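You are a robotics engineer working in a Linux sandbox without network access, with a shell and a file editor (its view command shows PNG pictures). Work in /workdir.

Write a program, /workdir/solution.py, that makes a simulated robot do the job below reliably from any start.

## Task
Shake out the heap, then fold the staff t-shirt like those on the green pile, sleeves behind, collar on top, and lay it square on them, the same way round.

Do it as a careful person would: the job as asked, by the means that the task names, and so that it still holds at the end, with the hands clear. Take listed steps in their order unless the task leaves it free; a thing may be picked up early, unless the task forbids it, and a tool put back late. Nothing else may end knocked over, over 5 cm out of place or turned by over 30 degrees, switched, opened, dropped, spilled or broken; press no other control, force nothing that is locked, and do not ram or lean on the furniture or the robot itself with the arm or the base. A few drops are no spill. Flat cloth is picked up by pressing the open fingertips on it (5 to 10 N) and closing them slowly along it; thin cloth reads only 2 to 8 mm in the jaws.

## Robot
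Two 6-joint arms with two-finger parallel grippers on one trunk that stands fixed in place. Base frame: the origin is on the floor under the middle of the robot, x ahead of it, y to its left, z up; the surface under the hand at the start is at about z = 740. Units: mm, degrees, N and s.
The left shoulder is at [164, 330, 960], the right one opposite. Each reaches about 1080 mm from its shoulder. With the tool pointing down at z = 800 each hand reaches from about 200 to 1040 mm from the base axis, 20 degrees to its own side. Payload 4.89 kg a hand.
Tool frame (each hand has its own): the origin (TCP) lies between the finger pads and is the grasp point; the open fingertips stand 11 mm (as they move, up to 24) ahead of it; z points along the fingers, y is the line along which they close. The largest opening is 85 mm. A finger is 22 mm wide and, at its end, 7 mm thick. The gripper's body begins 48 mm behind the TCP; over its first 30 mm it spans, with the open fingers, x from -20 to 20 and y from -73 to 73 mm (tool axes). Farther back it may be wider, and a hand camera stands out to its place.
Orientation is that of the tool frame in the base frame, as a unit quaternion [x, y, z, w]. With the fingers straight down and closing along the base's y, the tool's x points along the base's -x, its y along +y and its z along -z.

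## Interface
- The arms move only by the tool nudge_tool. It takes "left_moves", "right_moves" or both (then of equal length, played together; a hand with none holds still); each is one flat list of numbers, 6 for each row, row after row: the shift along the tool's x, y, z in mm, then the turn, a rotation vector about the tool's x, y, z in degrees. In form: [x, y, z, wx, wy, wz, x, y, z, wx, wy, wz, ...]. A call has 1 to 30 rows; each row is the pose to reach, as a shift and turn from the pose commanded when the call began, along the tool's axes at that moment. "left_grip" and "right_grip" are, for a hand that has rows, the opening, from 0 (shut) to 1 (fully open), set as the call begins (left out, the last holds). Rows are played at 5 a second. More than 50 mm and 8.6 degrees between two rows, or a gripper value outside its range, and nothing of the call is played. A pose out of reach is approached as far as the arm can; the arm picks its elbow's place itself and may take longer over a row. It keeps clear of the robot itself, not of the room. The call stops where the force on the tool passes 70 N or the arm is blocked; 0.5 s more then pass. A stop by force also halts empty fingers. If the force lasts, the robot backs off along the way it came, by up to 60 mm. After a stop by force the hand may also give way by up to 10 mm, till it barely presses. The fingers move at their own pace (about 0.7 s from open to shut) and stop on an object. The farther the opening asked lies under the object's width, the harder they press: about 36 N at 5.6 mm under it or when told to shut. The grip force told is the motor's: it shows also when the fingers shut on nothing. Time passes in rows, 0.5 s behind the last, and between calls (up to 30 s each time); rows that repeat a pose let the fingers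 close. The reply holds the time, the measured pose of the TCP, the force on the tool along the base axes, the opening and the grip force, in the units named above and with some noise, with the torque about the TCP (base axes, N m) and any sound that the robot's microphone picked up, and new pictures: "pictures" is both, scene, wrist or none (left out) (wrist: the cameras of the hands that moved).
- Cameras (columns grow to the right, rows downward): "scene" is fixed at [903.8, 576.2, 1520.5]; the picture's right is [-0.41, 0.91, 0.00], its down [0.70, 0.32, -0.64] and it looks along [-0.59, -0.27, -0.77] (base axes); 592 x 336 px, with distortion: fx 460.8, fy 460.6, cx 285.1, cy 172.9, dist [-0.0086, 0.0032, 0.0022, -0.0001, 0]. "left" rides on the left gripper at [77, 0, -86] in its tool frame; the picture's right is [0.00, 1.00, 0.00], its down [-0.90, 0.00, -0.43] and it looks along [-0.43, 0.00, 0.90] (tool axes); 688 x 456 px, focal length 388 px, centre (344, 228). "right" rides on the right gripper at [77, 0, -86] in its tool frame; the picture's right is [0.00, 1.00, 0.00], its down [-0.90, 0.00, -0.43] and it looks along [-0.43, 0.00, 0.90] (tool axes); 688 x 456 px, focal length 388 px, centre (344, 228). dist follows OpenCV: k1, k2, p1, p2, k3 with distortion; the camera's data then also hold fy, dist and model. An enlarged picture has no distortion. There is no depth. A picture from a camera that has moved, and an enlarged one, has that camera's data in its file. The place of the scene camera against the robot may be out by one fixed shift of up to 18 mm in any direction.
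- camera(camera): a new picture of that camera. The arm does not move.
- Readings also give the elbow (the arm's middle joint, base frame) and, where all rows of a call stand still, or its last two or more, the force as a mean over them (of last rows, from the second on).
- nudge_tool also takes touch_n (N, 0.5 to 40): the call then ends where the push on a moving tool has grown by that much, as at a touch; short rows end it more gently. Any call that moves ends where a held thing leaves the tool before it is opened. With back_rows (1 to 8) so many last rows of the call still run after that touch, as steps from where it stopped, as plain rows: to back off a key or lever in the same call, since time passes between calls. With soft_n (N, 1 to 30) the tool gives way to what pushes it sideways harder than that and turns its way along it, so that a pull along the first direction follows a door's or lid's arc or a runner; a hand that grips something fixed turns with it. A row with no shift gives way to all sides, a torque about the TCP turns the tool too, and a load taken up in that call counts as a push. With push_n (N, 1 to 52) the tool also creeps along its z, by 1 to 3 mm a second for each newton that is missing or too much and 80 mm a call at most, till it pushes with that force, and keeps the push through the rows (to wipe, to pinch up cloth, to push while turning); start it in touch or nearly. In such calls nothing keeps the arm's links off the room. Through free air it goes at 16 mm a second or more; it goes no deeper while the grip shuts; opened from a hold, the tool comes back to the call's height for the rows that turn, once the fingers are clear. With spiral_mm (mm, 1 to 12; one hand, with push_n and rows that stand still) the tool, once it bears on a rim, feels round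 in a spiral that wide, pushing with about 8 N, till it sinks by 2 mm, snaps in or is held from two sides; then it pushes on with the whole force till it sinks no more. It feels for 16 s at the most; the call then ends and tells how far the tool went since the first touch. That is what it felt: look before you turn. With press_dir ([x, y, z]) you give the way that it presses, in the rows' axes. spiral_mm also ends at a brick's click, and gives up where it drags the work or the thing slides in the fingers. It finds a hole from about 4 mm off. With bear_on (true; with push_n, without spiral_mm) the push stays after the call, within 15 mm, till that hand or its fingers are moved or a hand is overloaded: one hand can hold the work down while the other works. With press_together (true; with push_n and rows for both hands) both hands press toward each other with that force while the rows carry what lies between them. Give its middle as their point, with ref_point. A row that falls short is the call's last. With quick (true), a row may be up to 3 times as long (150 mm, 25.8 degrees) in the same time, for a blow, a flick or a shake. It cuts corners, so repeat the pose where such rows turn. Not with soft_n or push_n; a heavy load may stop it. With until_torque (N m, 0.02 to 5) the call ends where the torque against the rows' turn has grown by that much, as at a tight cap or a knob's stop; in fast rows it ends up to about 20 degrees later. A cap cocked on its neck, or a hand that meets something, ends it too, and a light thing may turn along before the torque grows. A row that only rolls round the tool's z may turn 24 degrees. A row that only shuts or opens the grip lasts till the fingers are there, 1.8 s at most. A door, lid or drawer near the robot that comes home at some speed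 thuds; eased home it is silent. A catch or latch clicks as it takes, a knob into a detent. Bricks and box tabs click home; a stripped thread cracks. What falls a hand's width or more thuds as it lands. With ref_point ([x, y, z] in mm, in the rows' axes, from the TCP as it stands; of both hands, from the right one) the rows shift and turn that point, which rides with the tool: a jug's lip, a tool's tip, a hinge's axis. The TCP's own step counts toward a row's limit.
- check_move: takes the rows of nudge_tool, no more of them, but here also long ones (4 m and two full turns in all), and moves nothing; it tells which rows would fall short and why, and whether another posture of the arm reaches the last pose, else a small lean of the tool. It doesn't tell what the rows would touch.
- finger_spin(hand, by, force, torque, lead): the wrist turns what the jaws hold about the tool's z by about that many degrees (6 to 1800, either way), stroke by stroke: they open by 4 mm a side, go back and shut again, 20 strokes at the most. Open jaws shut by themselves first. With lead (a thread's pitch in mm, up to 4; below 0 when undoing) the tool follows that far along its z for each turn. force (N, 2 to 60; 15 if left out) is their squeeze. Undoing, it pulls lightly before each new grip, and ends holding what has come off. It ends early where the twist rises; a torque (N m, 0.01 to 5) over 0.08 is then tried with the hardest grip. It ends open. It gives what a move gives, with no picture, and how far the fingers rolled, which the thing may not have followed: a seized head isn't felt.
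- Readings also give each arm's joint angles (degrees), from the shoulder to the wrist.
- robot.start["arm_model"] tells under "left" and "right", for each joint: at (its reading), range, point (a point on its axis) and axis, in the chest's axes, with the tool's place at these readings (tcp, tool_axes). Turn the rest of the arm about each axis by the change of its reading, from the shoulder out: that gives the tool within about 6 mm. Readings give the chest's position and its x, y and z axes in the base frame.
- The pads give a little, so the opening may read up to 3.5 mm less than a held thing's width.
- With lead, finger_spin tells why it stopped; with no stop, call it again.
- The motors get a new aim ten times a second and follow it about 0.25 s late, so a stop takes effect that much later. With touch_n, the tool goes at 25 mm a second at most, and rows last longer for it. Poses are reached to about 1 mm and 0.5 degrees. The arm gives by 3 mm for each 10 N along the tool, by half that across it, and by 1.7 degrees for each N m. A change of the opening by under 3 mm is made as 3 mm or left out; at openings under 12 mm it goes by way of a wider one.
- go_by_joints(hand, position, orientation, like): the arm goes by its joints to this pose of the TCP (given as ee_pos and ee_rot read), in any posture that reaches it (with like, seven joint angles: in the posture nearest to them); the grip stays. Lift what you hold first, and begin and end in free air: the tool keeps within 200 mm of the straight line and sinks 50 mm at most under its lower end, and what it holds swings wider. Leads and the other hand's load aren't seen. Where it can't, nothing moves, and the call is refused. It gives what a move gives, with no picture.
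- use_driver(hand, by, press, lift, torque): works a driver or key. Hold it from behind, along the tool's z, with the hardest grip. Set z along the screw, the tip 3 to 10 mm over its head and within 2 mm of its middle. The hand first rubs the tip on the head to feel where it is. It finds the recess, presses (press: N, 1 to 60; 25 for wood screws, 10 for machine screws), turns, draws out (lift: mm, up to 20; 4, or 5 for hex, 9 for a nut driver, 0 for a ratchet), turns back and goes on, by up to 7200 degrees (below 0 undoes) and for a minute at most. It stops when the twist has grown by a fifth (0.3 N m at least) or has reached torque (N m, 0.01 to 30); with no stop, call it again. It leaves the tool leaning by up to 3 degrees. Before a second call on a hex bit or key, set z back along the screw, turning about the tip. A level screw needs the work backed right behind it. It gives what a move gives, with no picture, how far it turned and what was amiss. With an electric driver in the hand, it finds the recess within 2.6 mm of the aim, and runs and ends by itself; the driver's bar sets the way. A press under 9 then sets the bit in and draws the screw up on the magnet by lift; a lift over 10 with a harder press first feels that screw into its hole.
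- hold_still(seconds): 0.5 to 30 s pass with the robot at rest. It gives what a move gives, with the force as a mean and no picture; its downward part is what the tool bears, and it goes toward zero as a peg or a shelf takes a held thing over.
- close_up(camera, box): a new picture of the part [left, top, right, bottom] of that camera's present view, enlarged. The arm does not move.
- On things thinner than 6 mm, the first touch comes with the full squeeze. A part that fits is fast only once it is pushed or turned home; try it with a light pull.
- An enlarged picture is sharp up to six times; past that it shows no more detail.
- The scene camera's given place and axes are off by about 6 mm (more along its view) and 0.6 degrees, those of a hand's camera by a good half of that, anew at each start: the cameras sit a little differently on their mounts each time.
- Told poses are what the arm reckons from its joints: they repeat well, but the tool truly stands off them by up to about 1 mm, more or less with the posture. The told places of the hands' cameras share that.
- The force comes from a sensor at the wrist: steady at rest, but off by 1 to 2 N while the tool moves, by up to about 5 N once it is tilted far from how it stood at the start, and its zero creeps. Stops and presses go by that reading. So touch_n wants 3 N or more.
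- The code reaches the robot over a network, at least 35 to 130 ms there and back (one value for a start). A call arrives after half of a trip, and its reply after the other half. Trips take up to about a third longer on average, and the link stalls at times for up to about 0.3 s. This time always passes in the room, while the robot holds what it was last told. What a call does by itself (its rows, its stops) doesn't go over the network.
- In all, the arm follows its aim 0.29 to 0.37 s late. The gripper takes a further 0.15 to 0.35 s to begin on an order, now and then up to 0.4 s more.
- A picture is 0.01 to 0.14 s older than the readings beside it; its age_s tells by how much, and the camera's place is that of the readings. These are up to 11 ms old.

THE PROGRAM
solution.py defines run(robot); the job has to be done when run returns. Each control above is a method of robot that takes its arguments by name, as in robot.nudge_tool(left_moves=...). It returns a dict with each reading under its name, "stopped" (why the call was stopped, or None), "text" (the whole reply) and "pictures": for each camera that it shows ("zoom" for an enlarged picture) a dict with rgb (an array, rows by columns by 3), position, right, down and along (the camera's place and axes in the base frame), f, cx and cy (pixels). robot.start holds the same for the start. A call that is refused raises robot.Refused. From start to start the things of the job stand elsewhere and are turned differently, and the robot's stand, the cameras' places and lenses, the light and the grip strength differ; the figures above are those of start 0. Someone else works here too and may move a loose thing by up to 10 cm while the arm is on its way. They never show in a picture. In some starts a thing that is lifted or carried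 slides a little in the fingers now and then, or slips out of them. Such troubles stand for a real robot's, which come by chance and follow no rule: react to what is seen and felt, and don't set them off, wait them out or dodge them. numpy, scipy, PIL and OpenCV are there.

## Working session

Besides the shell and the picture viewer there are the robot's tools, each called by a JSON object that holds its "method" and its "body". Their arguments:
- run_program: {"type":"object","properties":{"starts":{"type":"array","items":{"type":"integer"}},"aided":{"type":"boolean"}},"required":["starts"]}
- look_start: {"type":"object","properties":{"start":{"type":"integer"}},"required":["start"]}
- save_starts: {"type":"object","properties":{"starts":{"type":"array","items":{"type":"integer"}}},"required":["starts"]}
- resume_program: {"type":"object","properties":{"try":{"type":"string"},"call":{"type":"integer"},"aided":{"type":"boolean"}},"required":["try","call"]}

Start 0 reads:
t: 0.0
left_ee_pos: [413.2, 623.1, 1033.4]
left_ee_rot: [-0.001, 1.0, 0.0, 0.001]
left_force: [0.0, 0.0, 0.0]
left_moment: [0.0, 0.0, 0.0]
left_grip_width: 85.3
left_gripper_force: 0.0
left_joint angles: [-49.1, -12.9, 0.0, 117.5, 104.7, 89.9, -49.1]
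left_elbow: [2.9, 344.1, 1374.1]
right_ee_pos: [469.4, 66.6, 1050.7]
right_ee_rot: [0.0, 1.0, 0.0, 0.001]
right_force: [0.0, 0.0, 0.0]
right_moment: [0.0, 0.0, 0.0]
right_grip_width: 85.3
right_gripper_force: 0.1
right_joint angles: [37.8, 18.7, 0.0, 81.6, 100.3, 90.0, 37.8]
right_elbow: [163.0, -331.0, 1362.9]
chest position: [-0.0, -0.1, 960.0]
chest axes: [[1.0, -0.0002, 0.0], [0.0002, 1.0, 0.0], [0.0, 0.0, 1.0]]
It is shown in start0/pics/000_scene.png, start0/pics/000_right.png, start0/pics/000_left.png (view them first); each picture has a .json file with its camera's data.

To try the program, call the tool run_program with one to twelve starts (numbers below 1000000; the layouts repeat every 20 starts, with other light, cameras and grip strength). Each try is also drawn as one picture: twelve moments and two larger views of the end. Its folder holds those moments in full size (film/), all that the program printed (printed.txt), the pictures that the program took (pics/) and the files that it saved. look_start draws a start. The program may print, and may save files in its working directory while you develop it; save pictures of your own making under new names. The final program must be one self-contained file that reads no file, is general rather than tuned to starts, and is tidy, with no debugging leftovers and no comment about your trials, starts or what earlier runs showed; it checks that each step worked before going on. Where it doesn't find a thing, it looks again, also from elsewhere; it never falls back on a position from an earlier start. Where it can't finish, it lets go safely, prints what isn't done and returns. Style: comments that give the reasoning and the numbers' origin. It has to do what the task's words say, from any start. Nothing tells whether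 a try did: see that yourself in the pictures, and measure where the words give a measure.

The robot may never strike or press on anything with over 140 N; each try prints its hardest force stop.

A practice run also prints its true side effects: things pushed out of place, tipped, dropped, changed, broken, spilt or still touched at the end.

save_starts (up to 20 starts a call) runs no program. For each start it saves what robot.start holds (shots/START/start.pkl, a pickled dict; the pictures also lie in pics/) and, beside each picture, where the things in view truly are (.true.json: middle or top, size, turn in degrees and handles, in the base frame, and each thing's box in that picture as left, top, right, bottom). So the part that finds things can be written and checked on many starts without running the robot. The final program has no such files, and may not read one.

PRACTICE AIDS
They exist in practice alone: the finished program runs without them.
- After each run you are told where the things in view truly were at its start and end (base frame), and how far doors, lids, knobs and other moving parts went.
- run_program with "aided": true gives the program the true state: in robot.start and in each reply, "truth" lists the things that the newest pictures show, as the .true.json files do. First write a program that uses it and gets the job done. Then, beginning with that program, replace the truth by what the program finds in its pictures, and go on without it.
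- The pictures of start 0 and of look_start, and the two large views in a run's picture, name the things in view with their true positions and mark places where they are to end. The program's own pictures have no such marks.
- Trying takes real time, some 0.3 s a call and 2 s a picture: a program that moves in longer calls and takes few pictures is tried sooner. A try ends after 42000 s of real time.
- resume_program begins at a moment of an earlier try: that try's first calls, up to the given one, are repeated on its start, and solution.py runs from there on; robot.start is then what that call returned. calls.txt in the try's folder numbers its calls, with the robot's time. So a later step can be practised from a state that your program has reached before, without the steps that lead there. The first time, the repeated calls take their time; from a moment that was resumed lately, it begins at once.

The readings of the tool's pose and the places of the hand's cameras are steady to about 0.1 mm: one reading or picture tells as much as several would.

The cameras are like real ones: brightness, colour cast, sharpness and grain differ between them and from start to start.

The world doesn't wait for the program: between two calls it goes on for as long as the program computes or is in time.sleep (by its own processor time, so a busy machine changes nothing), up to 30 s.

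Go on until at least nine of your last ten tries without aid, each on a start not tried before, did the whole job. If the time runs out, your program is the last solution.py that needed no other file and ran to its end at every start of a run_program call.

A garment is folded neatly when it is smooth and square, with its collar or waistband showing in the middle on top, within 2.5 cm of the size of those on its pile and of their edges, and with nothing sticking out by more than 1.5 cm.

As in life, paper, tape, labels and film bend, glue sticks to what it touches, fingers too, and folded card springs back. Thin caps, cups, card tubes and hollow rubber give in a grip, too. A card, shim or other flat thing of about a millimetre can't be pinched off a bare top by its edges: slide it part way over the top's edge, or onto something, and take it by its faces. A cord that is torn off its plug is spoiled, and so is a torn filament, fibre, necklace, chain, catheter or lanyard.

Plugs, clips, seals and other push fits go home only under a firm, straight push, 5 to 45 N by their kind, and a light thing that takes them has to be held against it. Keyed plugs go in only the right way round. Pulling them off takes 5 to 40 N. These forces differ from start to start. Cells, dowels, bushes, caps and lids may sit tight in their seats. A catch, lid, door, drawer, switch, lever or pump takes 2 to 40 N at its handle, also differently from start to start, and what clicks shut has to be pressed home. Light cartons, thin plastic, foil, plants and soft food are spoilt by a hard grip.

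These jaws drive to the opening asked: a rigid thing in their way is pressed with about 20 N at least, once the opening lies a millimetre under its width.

```bash
cd /workdir; ls -laR . | head -50; for f in start0/pics/*.json; do echo $f; cat $f; echo; done; nproc; free -g; python3 -c "import sys; print(sys.version)"; pip list 2>/dev/null
```

```text
.:
total 16
drwxr-xr-x  4 agent agent 4096 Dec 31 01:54 .
drwxr-xr-x 22 root  root  4096 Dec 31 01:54 ..
drwxr-xr-x  2 agent agent 4096 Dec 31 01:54 pics
drwxr-xr-x  3 agent agent 4096 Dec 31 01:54 start0

./pics:
total 8
drwxr-xr-x 2 agent agent 4096 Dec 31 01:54 .
drwxr-xr-x 4 agent agent 4096 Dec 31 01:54 ..

./start0:
total 12
drwxr-xr-x 3 agent agent 4096 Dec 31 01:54 .
drwxr-xr-x 4 agent agent 4096 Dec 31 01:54 ..
drwxr-xr-x 2 agent agent 4096 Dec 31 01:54 pics

./start0/pics:
total 996
drwxr-xr-x 2 agent agent   4096 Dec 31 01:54 .
drwxr-xr-x 3 agent agent   4096 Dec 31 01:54 ..
-rw-r--r-- 1 agent agent    194 Jan  1  1970 000_left.json
-rw-r--r-- 1 agent agent 357622 Jan  1  1970 000_left.png
-rw-r--r-- 1 agent agent    192 Jan  1  1970 000_right.json
-rw-r--r-- 1 agent agent 407519 Jan  1  1970 000_right.png
-rw-r--r-- 1 agent agent    274 Jan  1  1970 000_scene.json
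-rw-r--r-- 1 agent agent 226093 Jan  1  1970 000_scene.png
start0/pics/000_left.json
{"position": [335.3, 622.1, 1120.3], "right": [-0.0005, 1.0, -0.001], "down": [0.9027, 0.0009, 0.4304], "along": [0.4304, -0.0006, -0.9027], "f": 388.5, "cx": 344.0, "cy": 228.0, "age_s": 0.051}
start0/pics/000_right.json
{"position": [392.2, 66.9, 1137.0], "right": [0.0003, 1.0, -0.0012], "down": [0.9025, 0.0002, 0.4307], "along": [0.4307, -0.0012, -0.9025], "f": 388.5, "cx": 344.0, "cy": 228.0, "age_s": 0.04}
start0/pics/000_scene.json
{"position": [903.8, 576.2, 1520.5], "right": [-0.4132, 0.9106, 0.0], "down": [0.697, 0.3162, -0.6436], "along": [-0.5861, -0.2659, -0.7654], "f": 460.8, "cx": 285.1, "cy": 172.9, "fy": 460.6, "dist": [-0.0086, 0.0032, 0.0022, -0.0001, 0], "model": "radial", "age_s": 0.069}
2
               total        used        free      shared  buff/cache   available
Mem:               3           0           3           0           0           3
Swap:              0           0           0
3.13.15 (main, Aug  5 2026, 12:25:43) [GCC 15.3.0]
```

View /workdir/start0/pics/000_scene.png

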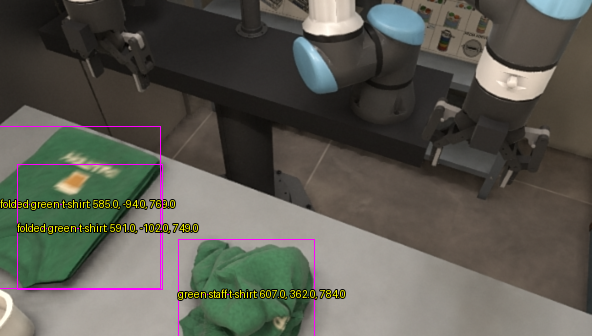

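View /workdir/start0/pics/000_right.png

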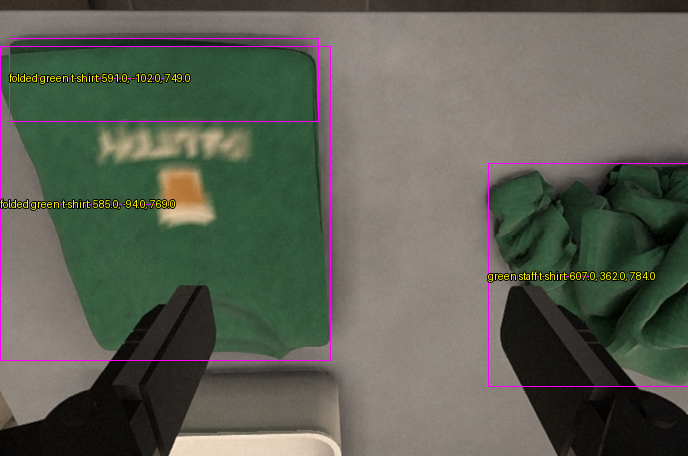

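View /workdir/start0/pics/000_left.png

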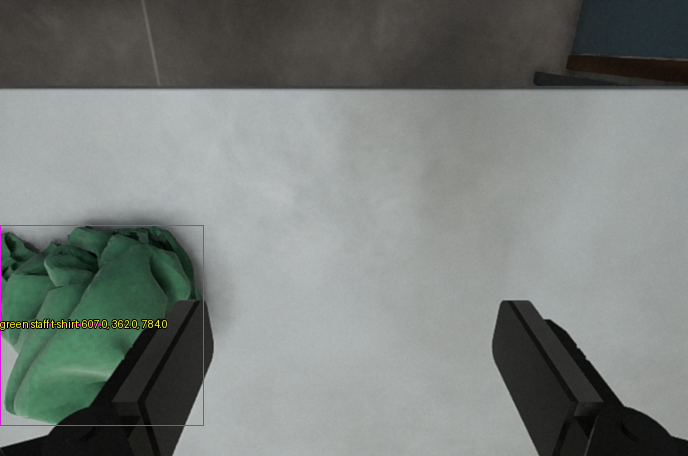

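{"method": "save_starts", "body": {"starts": [0,1,2,3,4,5,6,7,8,9,10,11,12,13,14,15,16,17,18,19]}}

```text
shots/0: start.pkl, pics/000_scene.true.json, pics/000_right.true.json, pics/000_left.true.json
shots/1: start.pkl, pics/000_scene.true.json, pics/000_right.true.json, pics/000_left.true.json
shots/2: start.pkl, pics/000_scene.true.json, pics/000_right.true.json, pics/000_left.true.json
shots/3: start.pkl, pics/000_scene.true.json, pics/000_right.true.json, pics/000_left.true.json
shots/4: start.pkl, pics/000_scene.true.json, pics/000_right.true.json, pics/000_left.true.json
shots/5: start.pkl, pics/000_scene.true.json, pics/000_right.true.json, pics/000_left.true.json
shots/6: start.pkl, pics/000_scene.true.json, pics/000_right.true.json, pics/000_left.true.json
shots/7: start.pkl, pics/000_scene.true.json, pics/000_right.true.json, pics/000_left.true.json
shots/8: start.pkl, pics/000_scene.true.json, pics/000_right.true.json, pics/000_left.true.json
shots/9: start.pkl, pics/000_scene.true.json, pics/000_right.true.json, pics/000_left.true.json
shots/10: start.pkl, pics/000_scene.true.json, pics/000_right.true.json, pics/000_left.true.json
shots/11: start.pkl, pics/000_scene.true.json, pics/000_right.true.json, pics/000_left.true.json
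shots/12: start.pkl, pics/000_scene.true.json, pics/000_right.true.json, pics/000_left.true.json
shots/13: start.pkl, pics/000_scene.true.json, pics/000_right.true.json, pics/000_left.true.json
shots/14: start.pkl, pics/000_scene.true.json, pics/000_right.true.json, pics/000_left.true.json
shots/15: start.pkl, pics/000_scene.true.json, pics/000_right.true.json, pics/000_left.true.json
shots/16: start.pkl, pics/000_scene.true.json, pics/000_right.true.json, pics/000_left.true.json
shots/17: start.pkl, pics/000_scene.true.json, pics/000_right.true.json, pics/000_left.true.json
shots/18: start.pkl, pics/000_scene.true.json, pics/000_right.true.json, pics/000_left.true.json
shots/19: start.pkl, pics/000_scene.true.json, pics/000_right.true.json, pics/000_left.true.json
```

{"method": "look_start", "body": {"start": 1}}

```text
t: 0.0
left_ee_pos: [519.2, 573.4, 1036.1]
left_ee_rot: [0.0, 1.0, 0.0, 0.0]
left_force: [0.0, 0.0, 0.0]
left_moment: [0.0, 0.0, 0.0]
left_grip_width: 85.3
left_gripper_force: 0.1
left_joint angles: [-34.5, -1.6, 0.0, 107.4, 105.8, 90.0, -34.5]
left_elbow: [54.0, 407.0, 1385.0]
right_ee_pos: [471.8, 46.9, 1112.6]
right_ee_rot: [0.0, 1.0, 0.0, 0.0]
right_force: [0.0, 0.0, 0.0]
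right_moment: [0.0, 0.0, 0.0]
right_grip_width: 85.3
right_gripper_force: 0.2
right_joint angles: [36.2, 15.9, 0.0, 76.1, 92.1, 90.0, 36.2]
right_elbow: [150.0, -345.9, 1369.0]
chest position: [0.1, -0.0, 960.0]
chest axes: [[1.0, -0.0002, 0.0], [0.0002, 1.0, 0.0], [0.0, 0.0, 1.0]]
pictures: runs/002_start1/pics/000_scene.png, runs/002_start1/pics/000_right.png, runs/002_start1/pics/000_left.png
```

```bash
cd /workdir; ls shots/0 shots/0/pics; cat shots/0/pics/*.true.json; python3 -c "
import pickle
s=pickle.load(open('shots/0/start.pkl','rb'))
for k,v in s.items():
    if k=='pictures':
        for c,p in v.items(): print(c,{a:(b.shape if a=='rgb' else b) for a,b in p.items()})
    else: print(k,':',v)
"
python3 -c "
import numpy, scipy, cv2, PIL; print(numpy.__version__, scipy.__version__, cv2.__version__, PIL.__version__)
help('modules')" 2>/dev/null | tail -90; which gcc g++ cc clang rustc
```

```text
shots/0:
pics
start.pkl

shots/0/pics:
000_left.json
000_left.png
000_left.true.json
000_right.json
000_right.png
000_right.true.json
000_scene.json
000_scene.png
000_scene.true.json
{"time_s": 0.0, "things": [{"name": "green staff t-shirt", "centre": [607.0, 362.0, 784.0], "corners": [[716.0, 291.0, 750.0], [670.0, 438.0, 801.0], [516.0, 433.0, 743.0], [541.0, 217.0, 747.0]], "top_z": 884.0, "own_corners": [[513.0, 354.0, 744.0], [618.0, 381.0, 742.0], [527.0, 237.0, 752.0], [538.0, 422.0, 741.0]], "lies_open": 0.12, "neck": [716.0, 331.0, 745.0], "box": [0, 225, 203, 425]}, {"name": "folded green t-shirt", "centre": [585.0, -94.0, 769.0], "size": [286.0, 372.0, 20.0], "yaw": -89.0, "tilt": 0, "foot_top_z": [760.0, 779.0]}, {"name": "folded green t-shirt", "centre": [591.0, -102.0, 749.0], "size": [286.0, 372.0, 20.0], "yaw": -91.0, "tilt": 0, "foot_top_z": [736.0,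 762.0]}]}{"time_s": 0.0, "things": [{"name": "green staff t-shirt", "centre": [607.0, 362.0, 784.0], "corners": [[716.0, 291.0, 750.0], [670.0, 438.0, 801.0], [516.0, 433.0, 743.0], [541.0, 217.0, 747.0]], "top_z": 884.0, "own_corners": [[513.0, 354.0, 744.0], [618.0, 381.0, 742.0], [527.0, 237.0, 752.0], [538.0, 422.0, 741.0]], "lies_open": 0.12, "neck": [716.0, 331.0, 745.0], "box": [488, 163, 688, 386]}, {"name": "folded green t-shirt", "centre": [585.0, -94.0, 769.0], "size": [286.0, 372.0, 20.0], "yaw": -89.0, "tilt": 0, "foot_top_z": [760.0, 779.0], "box": [0, 46, 330, 360]}, {"name": "folded green t-shirt", "centre": [591.0, -102.0, 749.0], "size": [286.0, 372.0, 20.0], "yaw": -91.0, "tilt": 0, "foot_top_z": [736.0, 762.0], "box": [9, 38, 318, 121]}]}{"time_s": 0.0, "things": [{"name": "green staff t-shirt", "centre": [607.0, 362.0, 784.0], "corners": [[716.0, 291.0, 750.0], [670.0, 438.0, 801.0], [516.0, 433.0, 743.0], [541.0, 217.0, 747.0]], "top_z": 884.0, "own_corners": [[513.0, 354.0, 744.0], [618.0, 381.0, 742.0], [527.0, 237.0, 752.0], [538.0, 422.0, 741.0]], "lies_open": 0.12, "neck": [716.0, 331.0, 745.0], "box": [178, 239, 314, 349]}, {"name": "folded green t-shirt", "centre": [585.0, -94.0, 769.0], "size": [286.0, 372.0, 20.0], "yaw": -89.0, "tilt": 0, "foot_top_z": [760.0, 779.0], "box": [-26, 126, 160, 288]}, {"name": "folded green t-shirt", "centre": [591.0, -102.0, 749.0], "size": [286.0, 372.0, 20.0], "yaw": -91.0, "tilt": 0, "foot_top_z": [736.0, 762.0], "box": [17, 164, 162, 289]}]}stopped : None
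text : t: 0.0
left_ee_pos: [413.2, 623.1, 1033.4]
left_ee_rot: [-0.001, 1.0, 0.0, 0.001]
left_force: [0.0, 0.0, 0.0]
left_moment: [0.0, 0.0, 0.0]
left_grip_width: 85.3
left_gripper_force: 0.0
left_joint angles: [-49.1, -12.9, 0.0, 117.5, 104.7, 89.9, -49.1]
left_elbow: [2.9, 344.1, 1374.1]
right_ee_pos: [469.4, 66.6, 1050.7]
right_ee_rot: [0.0, 1.0, 0.0, 0.001]
right_force: [0.0, 0.0, 0.0]
right_moment: [0.0, 0.0, 0.0]
right_grip_width: 85.3
right_gripper_force: 0.1
right_joint angles: [37.8, 18.7, 0.0, 81.6, 100.3, 90.0, 37.8]
right_elbow: [163.0, -331.0, 1362.9]
chest position: [-0.0, -0.1, 960.0]
chest axes: [[1.0, -0.0002, 0.0], [0.0002, 1.0, 0.0], [0.0, 0.0, 1.0]]
t : 0.0
left_ee_pos : [413.2, 623.1, 1033.4]
left_ee_rot : [-0.001, 1.0, 0.0, 0.001]
left_force : [0.0, 0.0, 0.0]
left_moment : [0.0, 0.0, 0.0]
left_grip_width : 85.3
left_gripper_force : 0.0
left_joint angles : [-49.1, -12.9, 0.0, 117.5, 104.7, 89.9, -49.1]
left_elbow : [2.9, 344.1, 1374.1]
right_ee_pos : [469.4, 66.6, 1050.7]
right_ee_rot : [0.0, 1.0, 0.0, 0.001]
right_force : [0.0, 0.0, 0.0]
right_moment : [0.0, 0.0, 0.0]
right_grip_width : 85.3
right_gripper_force : 0.1
right_joint angles : [37.8, 18.7, 0.0, 81.6, 100.3, 90.0, 37.8]
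right_elbow : [163.0, -331.0, 1362.9]
chest position : [-0.0, -0.1, 960.0]
chest axes : [[1.0, -0.0002, 0.0], [0.0002, 1.0, 0.0], [0.0, 0.0, 1.0]]
scene {'position': array([ 903.8,  576.2, 1520.5]), 'right': array([-0.4132,  0.9106,  0.    ]), 'down': array([ 0.697 ,  0.3162, -0.6436]), 'along': array([-0.5861, -0.2659, -0.7654]), 'f': 460.8, 'cx': 285.1, 'cy': 172.9, 'fy': 460.6, 'dist': array([-0.0086,  0.0032,  0.0022, -0.0001,  0.    ]), 'model': 'radial', 'age_s': 0.069, 'rgb': (336, 592, 3)}
right {'position': array([ 392.2,   66.9, 1137. ]), 'right': array([ 3.0e-04,  1.0e+00, -1.2e-03]), 'down': array([9.025e-01, 2.000e-04, 4.307e-01]), 'along': array([ 0.4307, -0.0012, -0.9025]), 'f': 388.5, 'cx': 344.0, 'cy': 228.0, 'age_s': 0.04, 'rgb': (456, 688, 3)}
left {'position': array([ 335.3,  622.1, 1120.3]), 'right': array([-5.e-04,  1.e+00, -1.e-03]), 'down': array([9.027e-01, 9.000e-04, 4.304e-01]), 'along': array([ 4.304e-01, -6.000e-04, -9.027e-01]), 'f': 388.5, 'cx': 344.0, 'cy': 228.0, 'age_s': 0.051, 'rgb': (456, 688, 3)}
arm_model : {'left': {'at': [-49.14, -12.88, 0.0, 117.53, 104.67, 89.95, -49.06], 'range': [[-170.0, 170.0], [-95.0, 112.0], [0.0, 0.0], [2.0, 164.0], [-66.0, 273.0], [-170.0, 170.0], [-175.0, 175.0]], 'point': [[60.0, 420.0, 0.0], [164.4, 329.7, 0.0], [164.4, 329.7, 0.0], [3.3, 343.8, 414.3], [251.4, 630.6, 315.2], [347.5, 547.5, 315.2], [413.0, 623.1, 215.2]], 'axis': [[0.0, 0.0, -1.0], [-0.7563, 0.6542, 0.0], [0.0, 0.0, 0.0], [-0.7563, 0.6542, 0.0], [0.7563, -0.6542, 0.0], [0.6542, 0.7563, 0.0004], [-0.001, 0.0003, 1.0]], 'slides': [False, False, False, False, False, False, False], 'tcp': [413.1, 623.1, 73.1], 'tool_axes': [[-1.0, -0.0015, -0.001], [-0.0015, 1.0, -0.0003], [0.001, -0.0003, -1.0]]}, 'right': {'at': [37.78, 18.67, 0.0, 81.64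, 100.34, 90.05, 37.78], 'range': [[-170.0, 170.0], [-95.0, 112.0], [0.0, 0.0], [2.0, 164.0], [-66.0, 273.0], [-170.0, 170.0], [-175.0, 175.0]], 'point': [[60.0, -420.0, 0.0], [-24.5, -310.9, 0.0], [-24.5, -310.9, 0.0], [163.2, -331.1, 402.6], [468.0, -94.8, 332.5], [390.2, 5.6, 332.5], [469.3, 66.8, 232.6]], 'axis': [[0.0, 0.0, 1.0], [-0.6127, 0.7903, 0.0], [0.0, 0.0, 0.0], [-0.6127, 0.7903, 0.0], [0.6127, -0.7903, 0.0], [-0.7903, -0.6127, -0.0006], [0.001, -0.0003, -1.0]], 'slides': [False, False, False, False, False, False, False], 'tcp': [469.5, 66.7, 90.5], 'tool_axes': [[-1.0, -0.0001, -0.001], [-0.0001, 1.0, -0.0003], [0.001, -0.0003, -1.0]]}}
2.3.5 1.16.1 4.12.0 12.3.0

Please wait a moment while I gather a list of all available modules...

OpenGL              _stat               fcntl               readline
PIL                 _statistics         filecmp             reprlib
__future__          _string             fileinput           resource
__hello__           _strptime           fnmatch             rlcompleter
__phello__          _struct             fractions           robot_link
_abc                _suggestions        fsspec              runpy
_aix_support        _symtable           ftplib              sched
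_android_support    _sysconfig          functools           scipy
_apple_support      _sysconfigdata__linux_x86_64-linux-gnu gc                  secrets
_ast                _testbuffer         genericpath         select
_asyncio            _testcapi           getopt              selectors
_bisect             _testclinic         getpass             shelve
_blake2             _testclinic_limited gettext             shlex
_bz2                _testexternalinspection glfw                shutil
_codecs             _testimportmultiple glob                signal
_codecs_cn          _testinternalcapi   graphlib            site
_codecs_hk          _testlimitedcapi    grp                 smtplib
_codecs_iso2022     _testmultiphase     gzip                socket
_codecs_jp          _testsinglephase    hashlib             socketserver
_codecs_kr          _thread             heapq               sqlite3
_codecs_tw          _threading_local    hmac                sre_compile
_collections        _tokenize           html                sre_constants
_collections_abc    _tracemalloc        http                sre_parse
_colorize           _typing             idlelib             ssl
_compat_pickle      _uuid               imaplib             stat
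_compression        _warnings           importlib           statistics
_contextvars        _weakref            importlib_resources string
_csv                _weakrefset         inspect             stringprep
_ctypes             _xxtestfuzz         io                  struct
_ctypes_test        _zoneinfo           ipaddress           subprocess
_curses             abc                 itertools           symtable
_curses_panel       absl                json                sys
_datetime           antigravity         keyword             sysconfig
_dbm                argparse            linecache           syslog
_decimal            array               locale              tabnanny
_elementtree        ast                 logging             tarfile
_functools          asyncio             lzma                tempfile
_gdbm               atexit              mailbox             termios
_hashlib            base64              marshal             test
_heapq              bdb                 math                textwrap
_imp                binascii            mimetypes           this
_interpchannels     bisect              mmap                threading
_interpqueues       builtins            modulefinder        time
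_interpreters       bz2                 mujoco              timeit
_io                 cProfile            multiprocessing     tkinter
_ios_support        calendar            netrc               token
_json               cmath               ntpath              tokenize
_locale             cmd                 nturl2path          tomllib
_lsprof             code                numbers             trace
_lzma               codecs              numpy               traceback
_markupbase         codeop              opcode              tracemalloc
_md5                collections         operator            tty
_multibytecodec     colorsys            optparse            turtle
_multiprocessing    compileall          os                  turtledemo
_opcode             concurrent          pathlib             types
_opcode_metadata    configparser        pdb                 typing
_operator           contextlib          pickle              typing_extensions
_osx_support        contextvars         pickletools         unicodedata
_pickle             copy                pkgutil             unittest
_posixshmem         copyreg             platform            urllib
_posixsubprocess    csv                 plistlib            uuid
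_py_abc             ctypes              poplib              venv
_pydatetime         curses              posix               warnings
_pydecimal          cv2                 posixpath           wave
_pyio               dataclasses         pprint              weakref
_pylong             datetime            profile             webbrowser
_pyrepl             dbm                 pstats              wsgiref
_queue              decimal             pty                 xml
_random             difflib             pwd                 xmlrpc
_sha1               dis                 py_compile          xxlimited
_sha2               doctest             pyclbr              xxlimited_35
_sha3               email               pydoc               xxsubtype
_signal             encodings           pydoc_data          zipapp
_sitebuiltins       ensurepip           pyexpat             zipfile
_socket             enum                queue               zipimport
_sqlite3            errno               quopri              zipp
_sre                etils               random              zlib
_ssl                faulthandler        re                  zoneinfo

Enter any module name to get more help.  Or, type "modules spam" to search
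for modules whose name or summary contain the string "spam".
which: no gcc in (/usr/local/sbin:/usr/local/bin:/usr/sbin:/usr/bin:/sbin:/bin)
which: no g++ in (/usr/local/sbin:/usr/local/bin:/usr/sbin:/usr/bin:/sbin:/bin)
which: no cc in (/usr/local/sbin:/usr/local/bin:/usr/sbin:/usr/bin:/sbin:/bin)
which: no clang in (/usr/local/sbin:/usr/local/bin:/usr/sbin:/usr/bin:/sbin:/bin)
which: no rustc in (/usr/local/sbin:/usr/local/bin:/usr/sbin:/usr/bin:/sbin:/bin)
```

```bash
cd /workdir; mkdir -p dev; cat > dev/mont.py <<'E'
import cv2, numpy as np, sys
def montage(ims, cols, w=None, labels=None):
    out=[]
    if w is None: w=ims[0].shape[1]
    h=max(int(round(i.shape[0]*w/i.shape[1])) for i in ims)
    for k,i in enumerate(ims):
        if i.ndim==2: i=cv2.cvtColor(i,cv2.COLOR_GRAY2BGR)
        r=cv2.resize(i,(w,int(round(i.shape[0]*w/i.shape[1]))),interpolation=cv2.INTER_AREA)
        c=np.zeros((h,w,3),np.uint8); c[:r.shape[0]]=r
        if labels: cv2.putText(c,str(labels[k]),(3,14),0,0.5,(0,255,255),1,cv2.LINE_AA)
        out.append(c)
    while len(out)%cols: out.append(np.zeros_like(out[0]))
    return np.vstack([np.hstack(out[i:i+cols]) for i in range(0,len(out),cols)])
if __name__=='__main__':
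    o,cols,w=sys.argv[1],int(sys.argv[2]),int(sys.argv[3])
    fs=sys.argv[4:]
    cv2.imwrite(o,montage([cv2.imread(f) for f in fs],cols,w,[f[-28:] for f in fs]))
E
python3 dev/mont.py /tmp/a.jpg 4 480 $(for i in $(seq 0 19); do echo shots/$i/pics/000_scene.png; done)
python3 - <<'E'
import json,pickle
for i in range(20):
    d={}
    for c in ['scene','left','right']:
        t=json.load(open(f'shots/{i}/pics/000_{c}.true.json'))
        for k,o in enumerate(t if isinstance(t,list) else t.get('things',[])):
            d[(o['name'],str(o.get('middle',o.get('top'))))]=o
    s=pickle.load(open(f'shots/{i}/start.pkl','rb'))
    print(i, s['left_ee_pos'], s['right_ee_pos'], s['pictures']['scene']['position'], s['chest position'])
    for k,o in d.items(): print('   ',{a:b for a,b in o.items() if a!='box'})
E
```

```text
0 [413.2, 623.1, 1033.4] [469.4, 66.6, 1050.7] [ 903.8  576.2 1520.5] [-0.0, -0.1, 960.0]
    {'name': 'green staff t-shirt', 'centre': [607.0, 362.0, 784.0], 'corners': [[716.0, 291.0, 750.0], [670.0, 438.0, 801.0], [516.0, 433.0, 743.0], [541.0, 217.0, 747.0]], 'top_z': 884.0, 'own_corners': [[513.0, 354.0, 744.0], [618.0, 381.0, 742.0], [527.0, 237.0, 752.0], [538.0, 422.0, 741.0]], 'lies_open': 0.12, 'neck': [716.0, 331.0, 745.0]}
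    {'name': 'folded green t-shirt', 'centre': [591.0, -102.0, 749.0], 'size': [286.0, 372.0, 20.0], 'yaw': -91.0, 'tilt': 0, 'foot_top_z': [736.0, 762.0]}
1 [519.2, 573.4, 1036.1] [471.8, 46.9, 1112.6] [ 850.  -214.2 1396.9] [0.1, -0.0, 960.0]
    {'name': 'green staff t-shirt', 'centre': [674.0, 317.0, 784.0], 'corners': [[764.0, 246.0, 743.0], [739.0, 463.0, 747.0], [565.0, 389.0, 750.0], [610.0, 242.0, 801.0]], 'top_z': 884.0, 'own_corners': [[767.0, 325.0, 744.0], [663.0, 299.0, 742.0], [754.0, 443.0, 752.0], [742.0, 258.0, 741.0]], 'lies_open': 0.12, 'neck': [564.0, 349.0, 745.0]}
    {'name': 'folded green t-shirt', 'centre': [640.0, -155.0, 749.0], 'size': [286.0, 372.0, 20.0], 'yaw': -92.0, 'tilt': 0, 'foot_top_z': [736.0, 762.0]}
2 [441.4, 589.5, 1037.8] [473.7, 23.3, 1105.7] [ 894.4  -81.2 1462.1] [0.0, -0.0, 960.0]
    {'name': 'green staff t-shirt', 'centre': [607.0, 362.0, 784.0], 'corners': [[716.0, 291.0, 750.0], [670.0, 438.0, 801.0], [516.0, 433.0, 743.0], [541.0, 217.0, 747.0]], 'top_z': 884.0, 'own_corners': [[513.0, 354.0, 744.0], [618.0, 381.0, 742.0], [527.0, 237.0, 752.0], [538.0, 422.0, 741.0]], 'lies_open': 0.12, 'neck': [716.0, 331.0, 745.0]}
    {'name': 'folded green t-shirt', 'centre': [596.0, -171.0, 749.0], 'size': [286.0, 372.0, 20.0], 'yaw': -91.0, 'tilt': 0, 'foot_top_z': [736.0, 762.0]}
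3 [386.8, 519.0, 1098.9] [468.2, 73.3, 1066.1] [ 921.  1049.5 1576.1] [-0.1, -0.0, 960.0]
    {'name': 'green staff t-shirt', 'centre': [607.0, 362.0, 784.0], 'corners': [[716.0, 291.0, 750.0], [670.0, 438.0, 801.0], [516.0, 433.0, 743.0], [541.0, 217.0, 747.0]], 'top_z': 884.0, 'own_corners': [[513.0, 354.0, 744.0], [618.0, 381.0, 742.0], [527.0, 237.0, 752.0], [538.0, 422.0, 741.0]], 'lies_open': 0.12, 'neck': [716.0, 331.0, 745.0]}
    {'name': 'folded green t-shirt', 'centre': [591.0, -102.0, 749.0], 'size': [286.0, 372.0, 20.0], 'yaw': -91.0, 'tilt': 0, 'foot_top_z': [736.0, 762.0]}
4 [539.2, 592.3, 1111.5] [559.8, 14.7, 1076.2] [  15.5  737.4 1408.2] [0.2, -0.1, 960.1]
    {'name': 'green staff t-shirt', 'centre': [557.0, 362.0, 784.0], 'corners': [[666.0, 291.0, 750.0], [620.0, 438.0, 801.0], [466.0, 433.0, 743.0], [491.0, 217.0, 747.0]], 'top_z': 884.0, 'own_corners': [[463.0, 354.0, 744.0], [568.0, 381.0, 742.0], [477.0, 237.0, 752.0], [488.0, 422.0, 741.0]], 'lies_open': 0.12, 'neck': [666.0, 331.0, 745.0]}
    {'name': 'folded green t-shirt', 'centre': [547.0, -120.0, 749.0], 'size': [286.0, 372.0, 20.0], 'yaw': -89.0, 'tilt': 0, 'foot_top_z': [736.0, 762.0]}
5 [403.6, 502.8, 1021.8] [474.4, -5.9, 1121.6] [ 744.8 -350.4 1303.6] [0.1, 0.1, 960.0]
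    {'name': 'green staff t-shirt', 'centre': [624.0, 317.0, 784.0], 'corners': [[714.0, 246.0, 743.0], [689.0, 463.0, 747.0], [515.0, 389.0, 750.0], [560.0, 242.0, 801.0]], 'top_z': 884.0, 'own_corners': [[717.0, 325.0, 744.0], [613.0, 299.0, 742.0], [704.0, 443.0, 752.0], [692.0, 258.0, 741.0]], 'lies_open': 0.12, 'neck': [514.0, 349.0, 745.0]}
    {'name': 'folded green t-shirt', 'centre': [578.0, -101.0, 749.0], 'size': [286.0, 372.0, 20.0], 'yaw': -92.0, 'tilt': 0, 'foot_top_z': [736.0, 762.0]}
6 [518.4, 526.7, 1090.3] [470.2, 64.6, 1099.4] [ 161.8  430.5 1525.3] [0.2, -0.0, 959.9]
    {'name': 'green staff t-shirt', 'centre': [707.0, 362.0, 784.0], 'corners': [[816.0, 291.0, 750.0], [770.0, 438.0, 801.0], [616.0, 433.0, 743.0], [641.0, 217.0, 747.0]], 'top_z': 884.0, 'own_corners': [[613.0, 354.0, 744.0], [718.0, 381.0, 742.0], [627.0, 237.0, 752.0], [638.0, 422.0, 741.0]], 'lies_open': 0.12, 'neck': [816.0, 331.0, 745.0]}
    {'name': 'folded green t-shirt', 'centre': [685.0, -125.0, 769.0], 'size': [286.0, 372.0, 20.0], 'yaw': -90.0, 'tilt': 0, 'foot_top_z': [760.0, 779.0]}
7 [452.0, 426.6, 1027.2] [559.8, -19.4, 1074.7] [ 757.6  598.  1448.8] [-0.0, -0.1, 960.0]
    {'name': 'green staff t-shirt', 'centre': [524.0, 217.0, 784.0], 'corners': [[614.0, 146.0, 743.0], [589.0, 363.0, 747.0], [415.0, 289.0, 750.0], [460.0, 142.0, 801.0]], 'top_z': 884.0, 'own_corners': [[617.0, 225.0, 744.0], [513.0, 199.0, 742.0], [604.0, 343.0, 752.0], [592.0, 158.0, 741.0]], 'lies_open': 0.12, 'neck': [414.0, 249.0, 745.0]}
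    {'name': 'folded green t-shirt', 'centre': [497.0, -230.0, 749.0], 'size': [286.0, 372.0, 20.0], 'yaw': -91.0, 'tilt': 0, 'foot_top_z': [736.0, 762.0]}
8 [518.2, 444.5, 1103.2] [474.3, 2.9, 1106.2] [ -36.6  466.9 1316.1] [-0.0, 0.0, 960.0]
    {'name': 'green staff t-shirt', 'centre': [624.0, 267.0, 784.0], 'corners': [[714.0, 196.0, 743.0], [689.0, 413.0, 747.0], [515.0, 339.0, 750.0], [560.0, 192.0, 801.0]], 'top_z': 884.0, 'own_corners': [[717.0, 275.0, 744.0], [613.0, 249.0, 742.0], [704.0, 393.0, 752.0], [692.0, 208.0, 741.0]], 'lies_open': 0.12, 'neck': [514.0, 299.0, 745.0]}
    {'name': 'folded green t-shirt', 'centre': [598.0, -151.0, 749.0], 'size': [286.0, 372.0, 20.0], 'yaw': -93.0, 'tilt': 0, 'foot_top_z': [736.0, 762.0]}
9 [562.4, 512.6, 1112.5] [474.5, 0.1, 1115.3] [ 733.9  651.3 1524.9] [0.0, -0.1, 960.0]
    {'name': 'green staff t-shirt', 'centre': [574.0, 267.0, 784.0], 'corners': [[664.0, 196.0, 743.0], [639.0, 413.0, 747.0], [465.0, 339.0, 750.0], [510.0, 192.0, 801.0]], 'top_z': 884.0, 'own_corners': [[667.0, 275.0, 744.0], [563.0, 249.0, 742.0], [654.0, 393.0, 752.0], [642.0, 208.0, 741.0]], 'lies_open': 0.12, 'neck': [464.0, 299.0, 745.0]}
    {'name': 'folded green t-shirt', 'centre': [530.0, -149.0, 749.0], 'size': [286.0, 372.0, 20.0], 'yaw': -92.0, 'tilt': 0, 'foot_top_z': [736.0, 762.0]}
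10 [389.8, 553.7, 1088.1] [473.9, -7.8, 1120.4] [ 890.   570.3 1539. ] [-0.1, -0.1, 959.9]
    {'name': 'green staff t-shirt', 'centre': [624.0, 317.0, 784.0], 'corners': [[714.0, 246.0, 743.0], [689.0, 463.0, 747.0], [515.0, 389.0, 750.0], [560.0, 242.0, 801.0]], 'top_z': 884.0, 'own_corners': [[717.0, 325.0, 744.0], [613.0, 299.0, 742.0], [704.0, 443.0, 752.0], [692.0, 258.0, 741.0]], 'lies_open': 0.12, 'neck': [514.0, 349.0, 745.0]}
    {'name': 'folded green t-shirt', 'centre': [587.0, -103.0, 749.0], 'size': [286.0, 372.0, 20.0], 'yaw': -88.0, 'tilt': 0, 'foot_top_z': [736.0, 762.0]}
11 [446.4, 527.2, 1106.1] [468.1, 74.8, 1025.0] [ 806.5  641.5 1450.3] [0.1, -0.0, 960.0]
    {'name': 'green staff t-shirt', 'centre': [557.0, 312.0, 784.0], 'corners': [[666.0, 241.0, 750.0], [620.0, 388.0, 801.0], [466.0, 383.0, 743.0], [491.0, 167.0, 747.0]], 'top_z': 884.0, 'own_corners': [[463.0, 304.0, 744.0], [568.0, 331.0, 742.0], [476.0, 187.0, 752.0], [488.0, 372.0, 741.0]], 'lies_open': 0.12, 'neck': [666.0, 281.0, 745.0]}
    {'name': 'folded green t-shirt', 'centre': [535.0, -137.0, 749.0], 'size': [286.0, 372.0, 20.0], 'yaw': -88.0, 'tilt': 0, 'foot_top_z': [736.0, 762.0]}
12 [421.9, 442.5, 1112.8] [558.1, 48.3, 1042.3] [ 867.4  492.2 1488.7] [-0.1, -0.0, 960.0]
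    {'name': 'green staff t-shirt', 'centre': [607.0, 362.0, 784.0], 'corners': [[716.0, 291.0, 750.0], [670.0, 438.0, 801.0], [516.0, 433.0, 743.0], [541.0, 217.0, 747.0]], 'top_z': 884.0, 'own_corners': [[513.0, 354.0, 744.0], [618.0, 381.0, 742.0], [527.0, 237.0, 752.0], [538.0, 422.0, 741.0]], 'lies_open': 0.12, 'neck': [716.0, 331.0, 745.0]}
    {'name': 'folded green t-shirt', 'centre': [591.0, -114.0, 749.0], 'size': [286.0, 372.0, 20.0], 'yaw': -91.0, 'tilt': 0, 'foot_top_z': [736.0, 762.0]}
13 [498.4, 554.6, 1037.8] [474.2, 9.7, 1101.9] [ 916.   744.7 1461.4] [-0.1, -0.1, 959.9]
    {'name': 'green staff t-shirt', 'centre': [707.0, 362.0, 784.0], 'corners': [[816.0, 291.0, 750.0], [770.0, 438.0, 801.0], [616.0, 433.0, 743.0], [641.0, 217.0, 747.0]], 'top_z': 884.0, 'own_corners': [[613.0, 354.0, 744.0], [718.0, 381.0, 742.0], [627.0, 237.0, 752.0], [638.0, 422.0, 741.0]], 'lies_open': 0.12, 'neck': [816.0, 331.0, 745.0]}
    {'name': 'folded green t-shirt', 'centre': [682.0, -96.0, 749.0], 'size': [286.0, 372.0, 20.0], 'yaw': -91.0, 'tilt': 0, 'foot_top_z': [736.0, 762.0]}
14 [419.4, 532.4, 1093.6] [559.4, 20.6, 1068.8] [ 940.2  724.4 1328.9] [-0.1, -0.0, 959.9]
    {'name': 'green staff t-shirt', 'centre': [607.0, 362.0, 784.0], 'corners': [[716.0, 291.0, 750.0], [670.0, 438.0, 801.0], [516.0, 433.0, 743.0], [541.0, 217.0, 747.0]], 'top_z': 884.0, 'own_corners': [[513.0, 354.0, 744.0], [618.0, 381.0, 742.0], [527.0, 237.0, 752.0], [538.0, 422.0, 741.0]], 'lies_open': 0.12, 'neck': [716.0, 331.0, 745.0]}
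    {'name': 'folded green t-shirt', 'centre': [584.0, 27.0, 749.0], 'size': [286.0, 372.0, 20.0], 'yaw': -92.0, 'tilt': 0, 'foot_top_z': [736.0, 762.0]}
15 [447.5, 663.2, 1070.6] [556.3, 68.4, 1021.3] [ 800.7  659.3 1549.3] [0.1, 0.0, 960.1]
    {'name': 'green staff t-shirt', 'centre': [524.0, 317.0, 784.0], 'corners': [[614.0, 246.0, 743.0], [589.0, 463.0, 747.0], [415.0, 389.0, 750.0], [460.0, 242.0, 801.0]], 'top_z': 884.0, 'own_corners': [[617.0, 325.0, 744.0], [513.0, 299.0, 742.0], [604.0, 443.0, 752.0], [592.0, 258.0, 741.0]], 'lies_open': 0.12, 'neck': [414.0, 349.0, 745.0]}
    {'name': 'folded green t-shirt', 'centre': [485.0, -136.0, 749.0], 'size': [286.0, 372.0, 20.0], 'yaw': -90.0, 'tilt': 0, 'foot_top_z': [736.0, 762.0]}
    {'name': 'laundry tub', 'centre': [820.0, -120.0, 790.0], 'size': [300.0, 230.0, 100.0], 'yaw': -91.0, 'tilt': 0, 'foot_top_z': [740.0, 840.0]}
16 [374.1, 527.7, 1092.3] [469.2, 69.3, 1068.6] [ 753.1  695.4 1495.9] [0.0, -0.1, 960.1]
    {'name': 'green staff t-shirt', 'centre': [607.0, 362.0, 784.0], 'corners': [[716.0, 291.0, 750.0], [670.0, 438.0, 801.0], [516.0, 433.0, 743.0], [541.0, 217.0, 747.0]], 'top_z': 884.0, 'own_corners': [[513.0, 354.0, 744.0], [618.0, 381.0, 742.0], [527.0, 237.0, 752.0], [538.0, 422.0, 741.0]], 'lies_open': 0.12, 'neck': [716.0, 331.0, 745.0]}
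    {'name': 'folded green t-shirt', 'centre': [597.0, -119.0, 749.0], 'size': [286.0, 372.0, 20.0], 'yaw': -93.0, 'tilt': 0, 'foot_top_z': [736.0, 762.0]}
17 [364.3, 534.7, 1099.1] [472.5, 46.3, 1121.6] [ 790.9  773.6 1419.3] [-0.0, 0.1, 960.0]
    {'name': 'green staff t-shirt', 'centre': [607.0, 362.0, 784.0], 'corners': [[716.0, 291.0, 750.0], [670.0, 438.0, 801.0], [516.0, 433.0, 743.0], [541.0, 217.0, 747.0]], 'top_z': 884.0, 'own_corners': [[513.0, 354.0, 744.0], [618.0, 381.0, 742.0], [527.0, 237.0, 752.0], [538.0, 422.0, 741.0]], 'lies_open': 0.12, 'neck': [716.0, 331.0, 745.0]}
    {'name': 'folded green t-shirt', 'centre': [584.0, -108.0, 749.0], 'size': [286.0, 372.0, 20.0], 'yaw': -89.0, 'tilt': 0, 'foot_top_z': [736.0, 762.0]}
18 [458.5, 508.8, 1073.3] [555.9, 72.7, 1048.6] [ 929.9  728.3 1344.9] [-0.0, 0.1, 960.1]
    {'name': 'green staff t-shirt', 'centre': [674.0, 317.0, 784.0], 'corners': [[764.0, 246.0, 743.0], [739.0, 463.0, 747.0], [565.0, 389.0, 750.0], [610.0, 242.0, 801.0]], 'top_z': 884.0, 'own_corners': [[767.0, 325.0, 744.0], [663.0, 299.0, 742.0], [754.0, 443.0, 752.0], [742.0, 258.0, 741.0]], 'lies_open': 0.12, 'neck': [564.0, 349.0, 745.0]}
    {'name': 'folded green t-shirt', 'centre': [637.0, -127.0, 749.0], 'size': [286.0, 372.0, 20.0], 'yaw': -88.0, 'tilt': 0, 'foot_top_z': [736.0, 762.0]}
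19 [349.6, 542.4, 1075.0] [559.8, 18.3, 1067.3] [ 298.3  905.1 1305. ] [0.0, 0.1, 959.9]
    {'name': 'green staff t-shirt', 'centre': [557.0, 312.0, 784.0], 'corners': [[666.0, 241.0, 750.0], [620.0, 388.0, 801.0], [466.0, 383.0, 743.0], [491.0, 167.0, 747.0]], 'top_z': 884.0, 'own_corners': [[463.0, 304.0, 744.0], [568.0, 331.0, 742.0], [476.0, 187.0, 752.0], [488.0, 372.0, 741.0]], 'lies_open': 0.12, 'neck': [666.0, 281.0, 745.0]}
    {'name': 'folded green t-shirt', 'centre': [533.0, -178.0, 749.0], 'size': [286.0, 372.0, 20.0], 'yaw': -92.0, 'tilt': 0, 'foot_top_z': [736.0, 762.0]}
```

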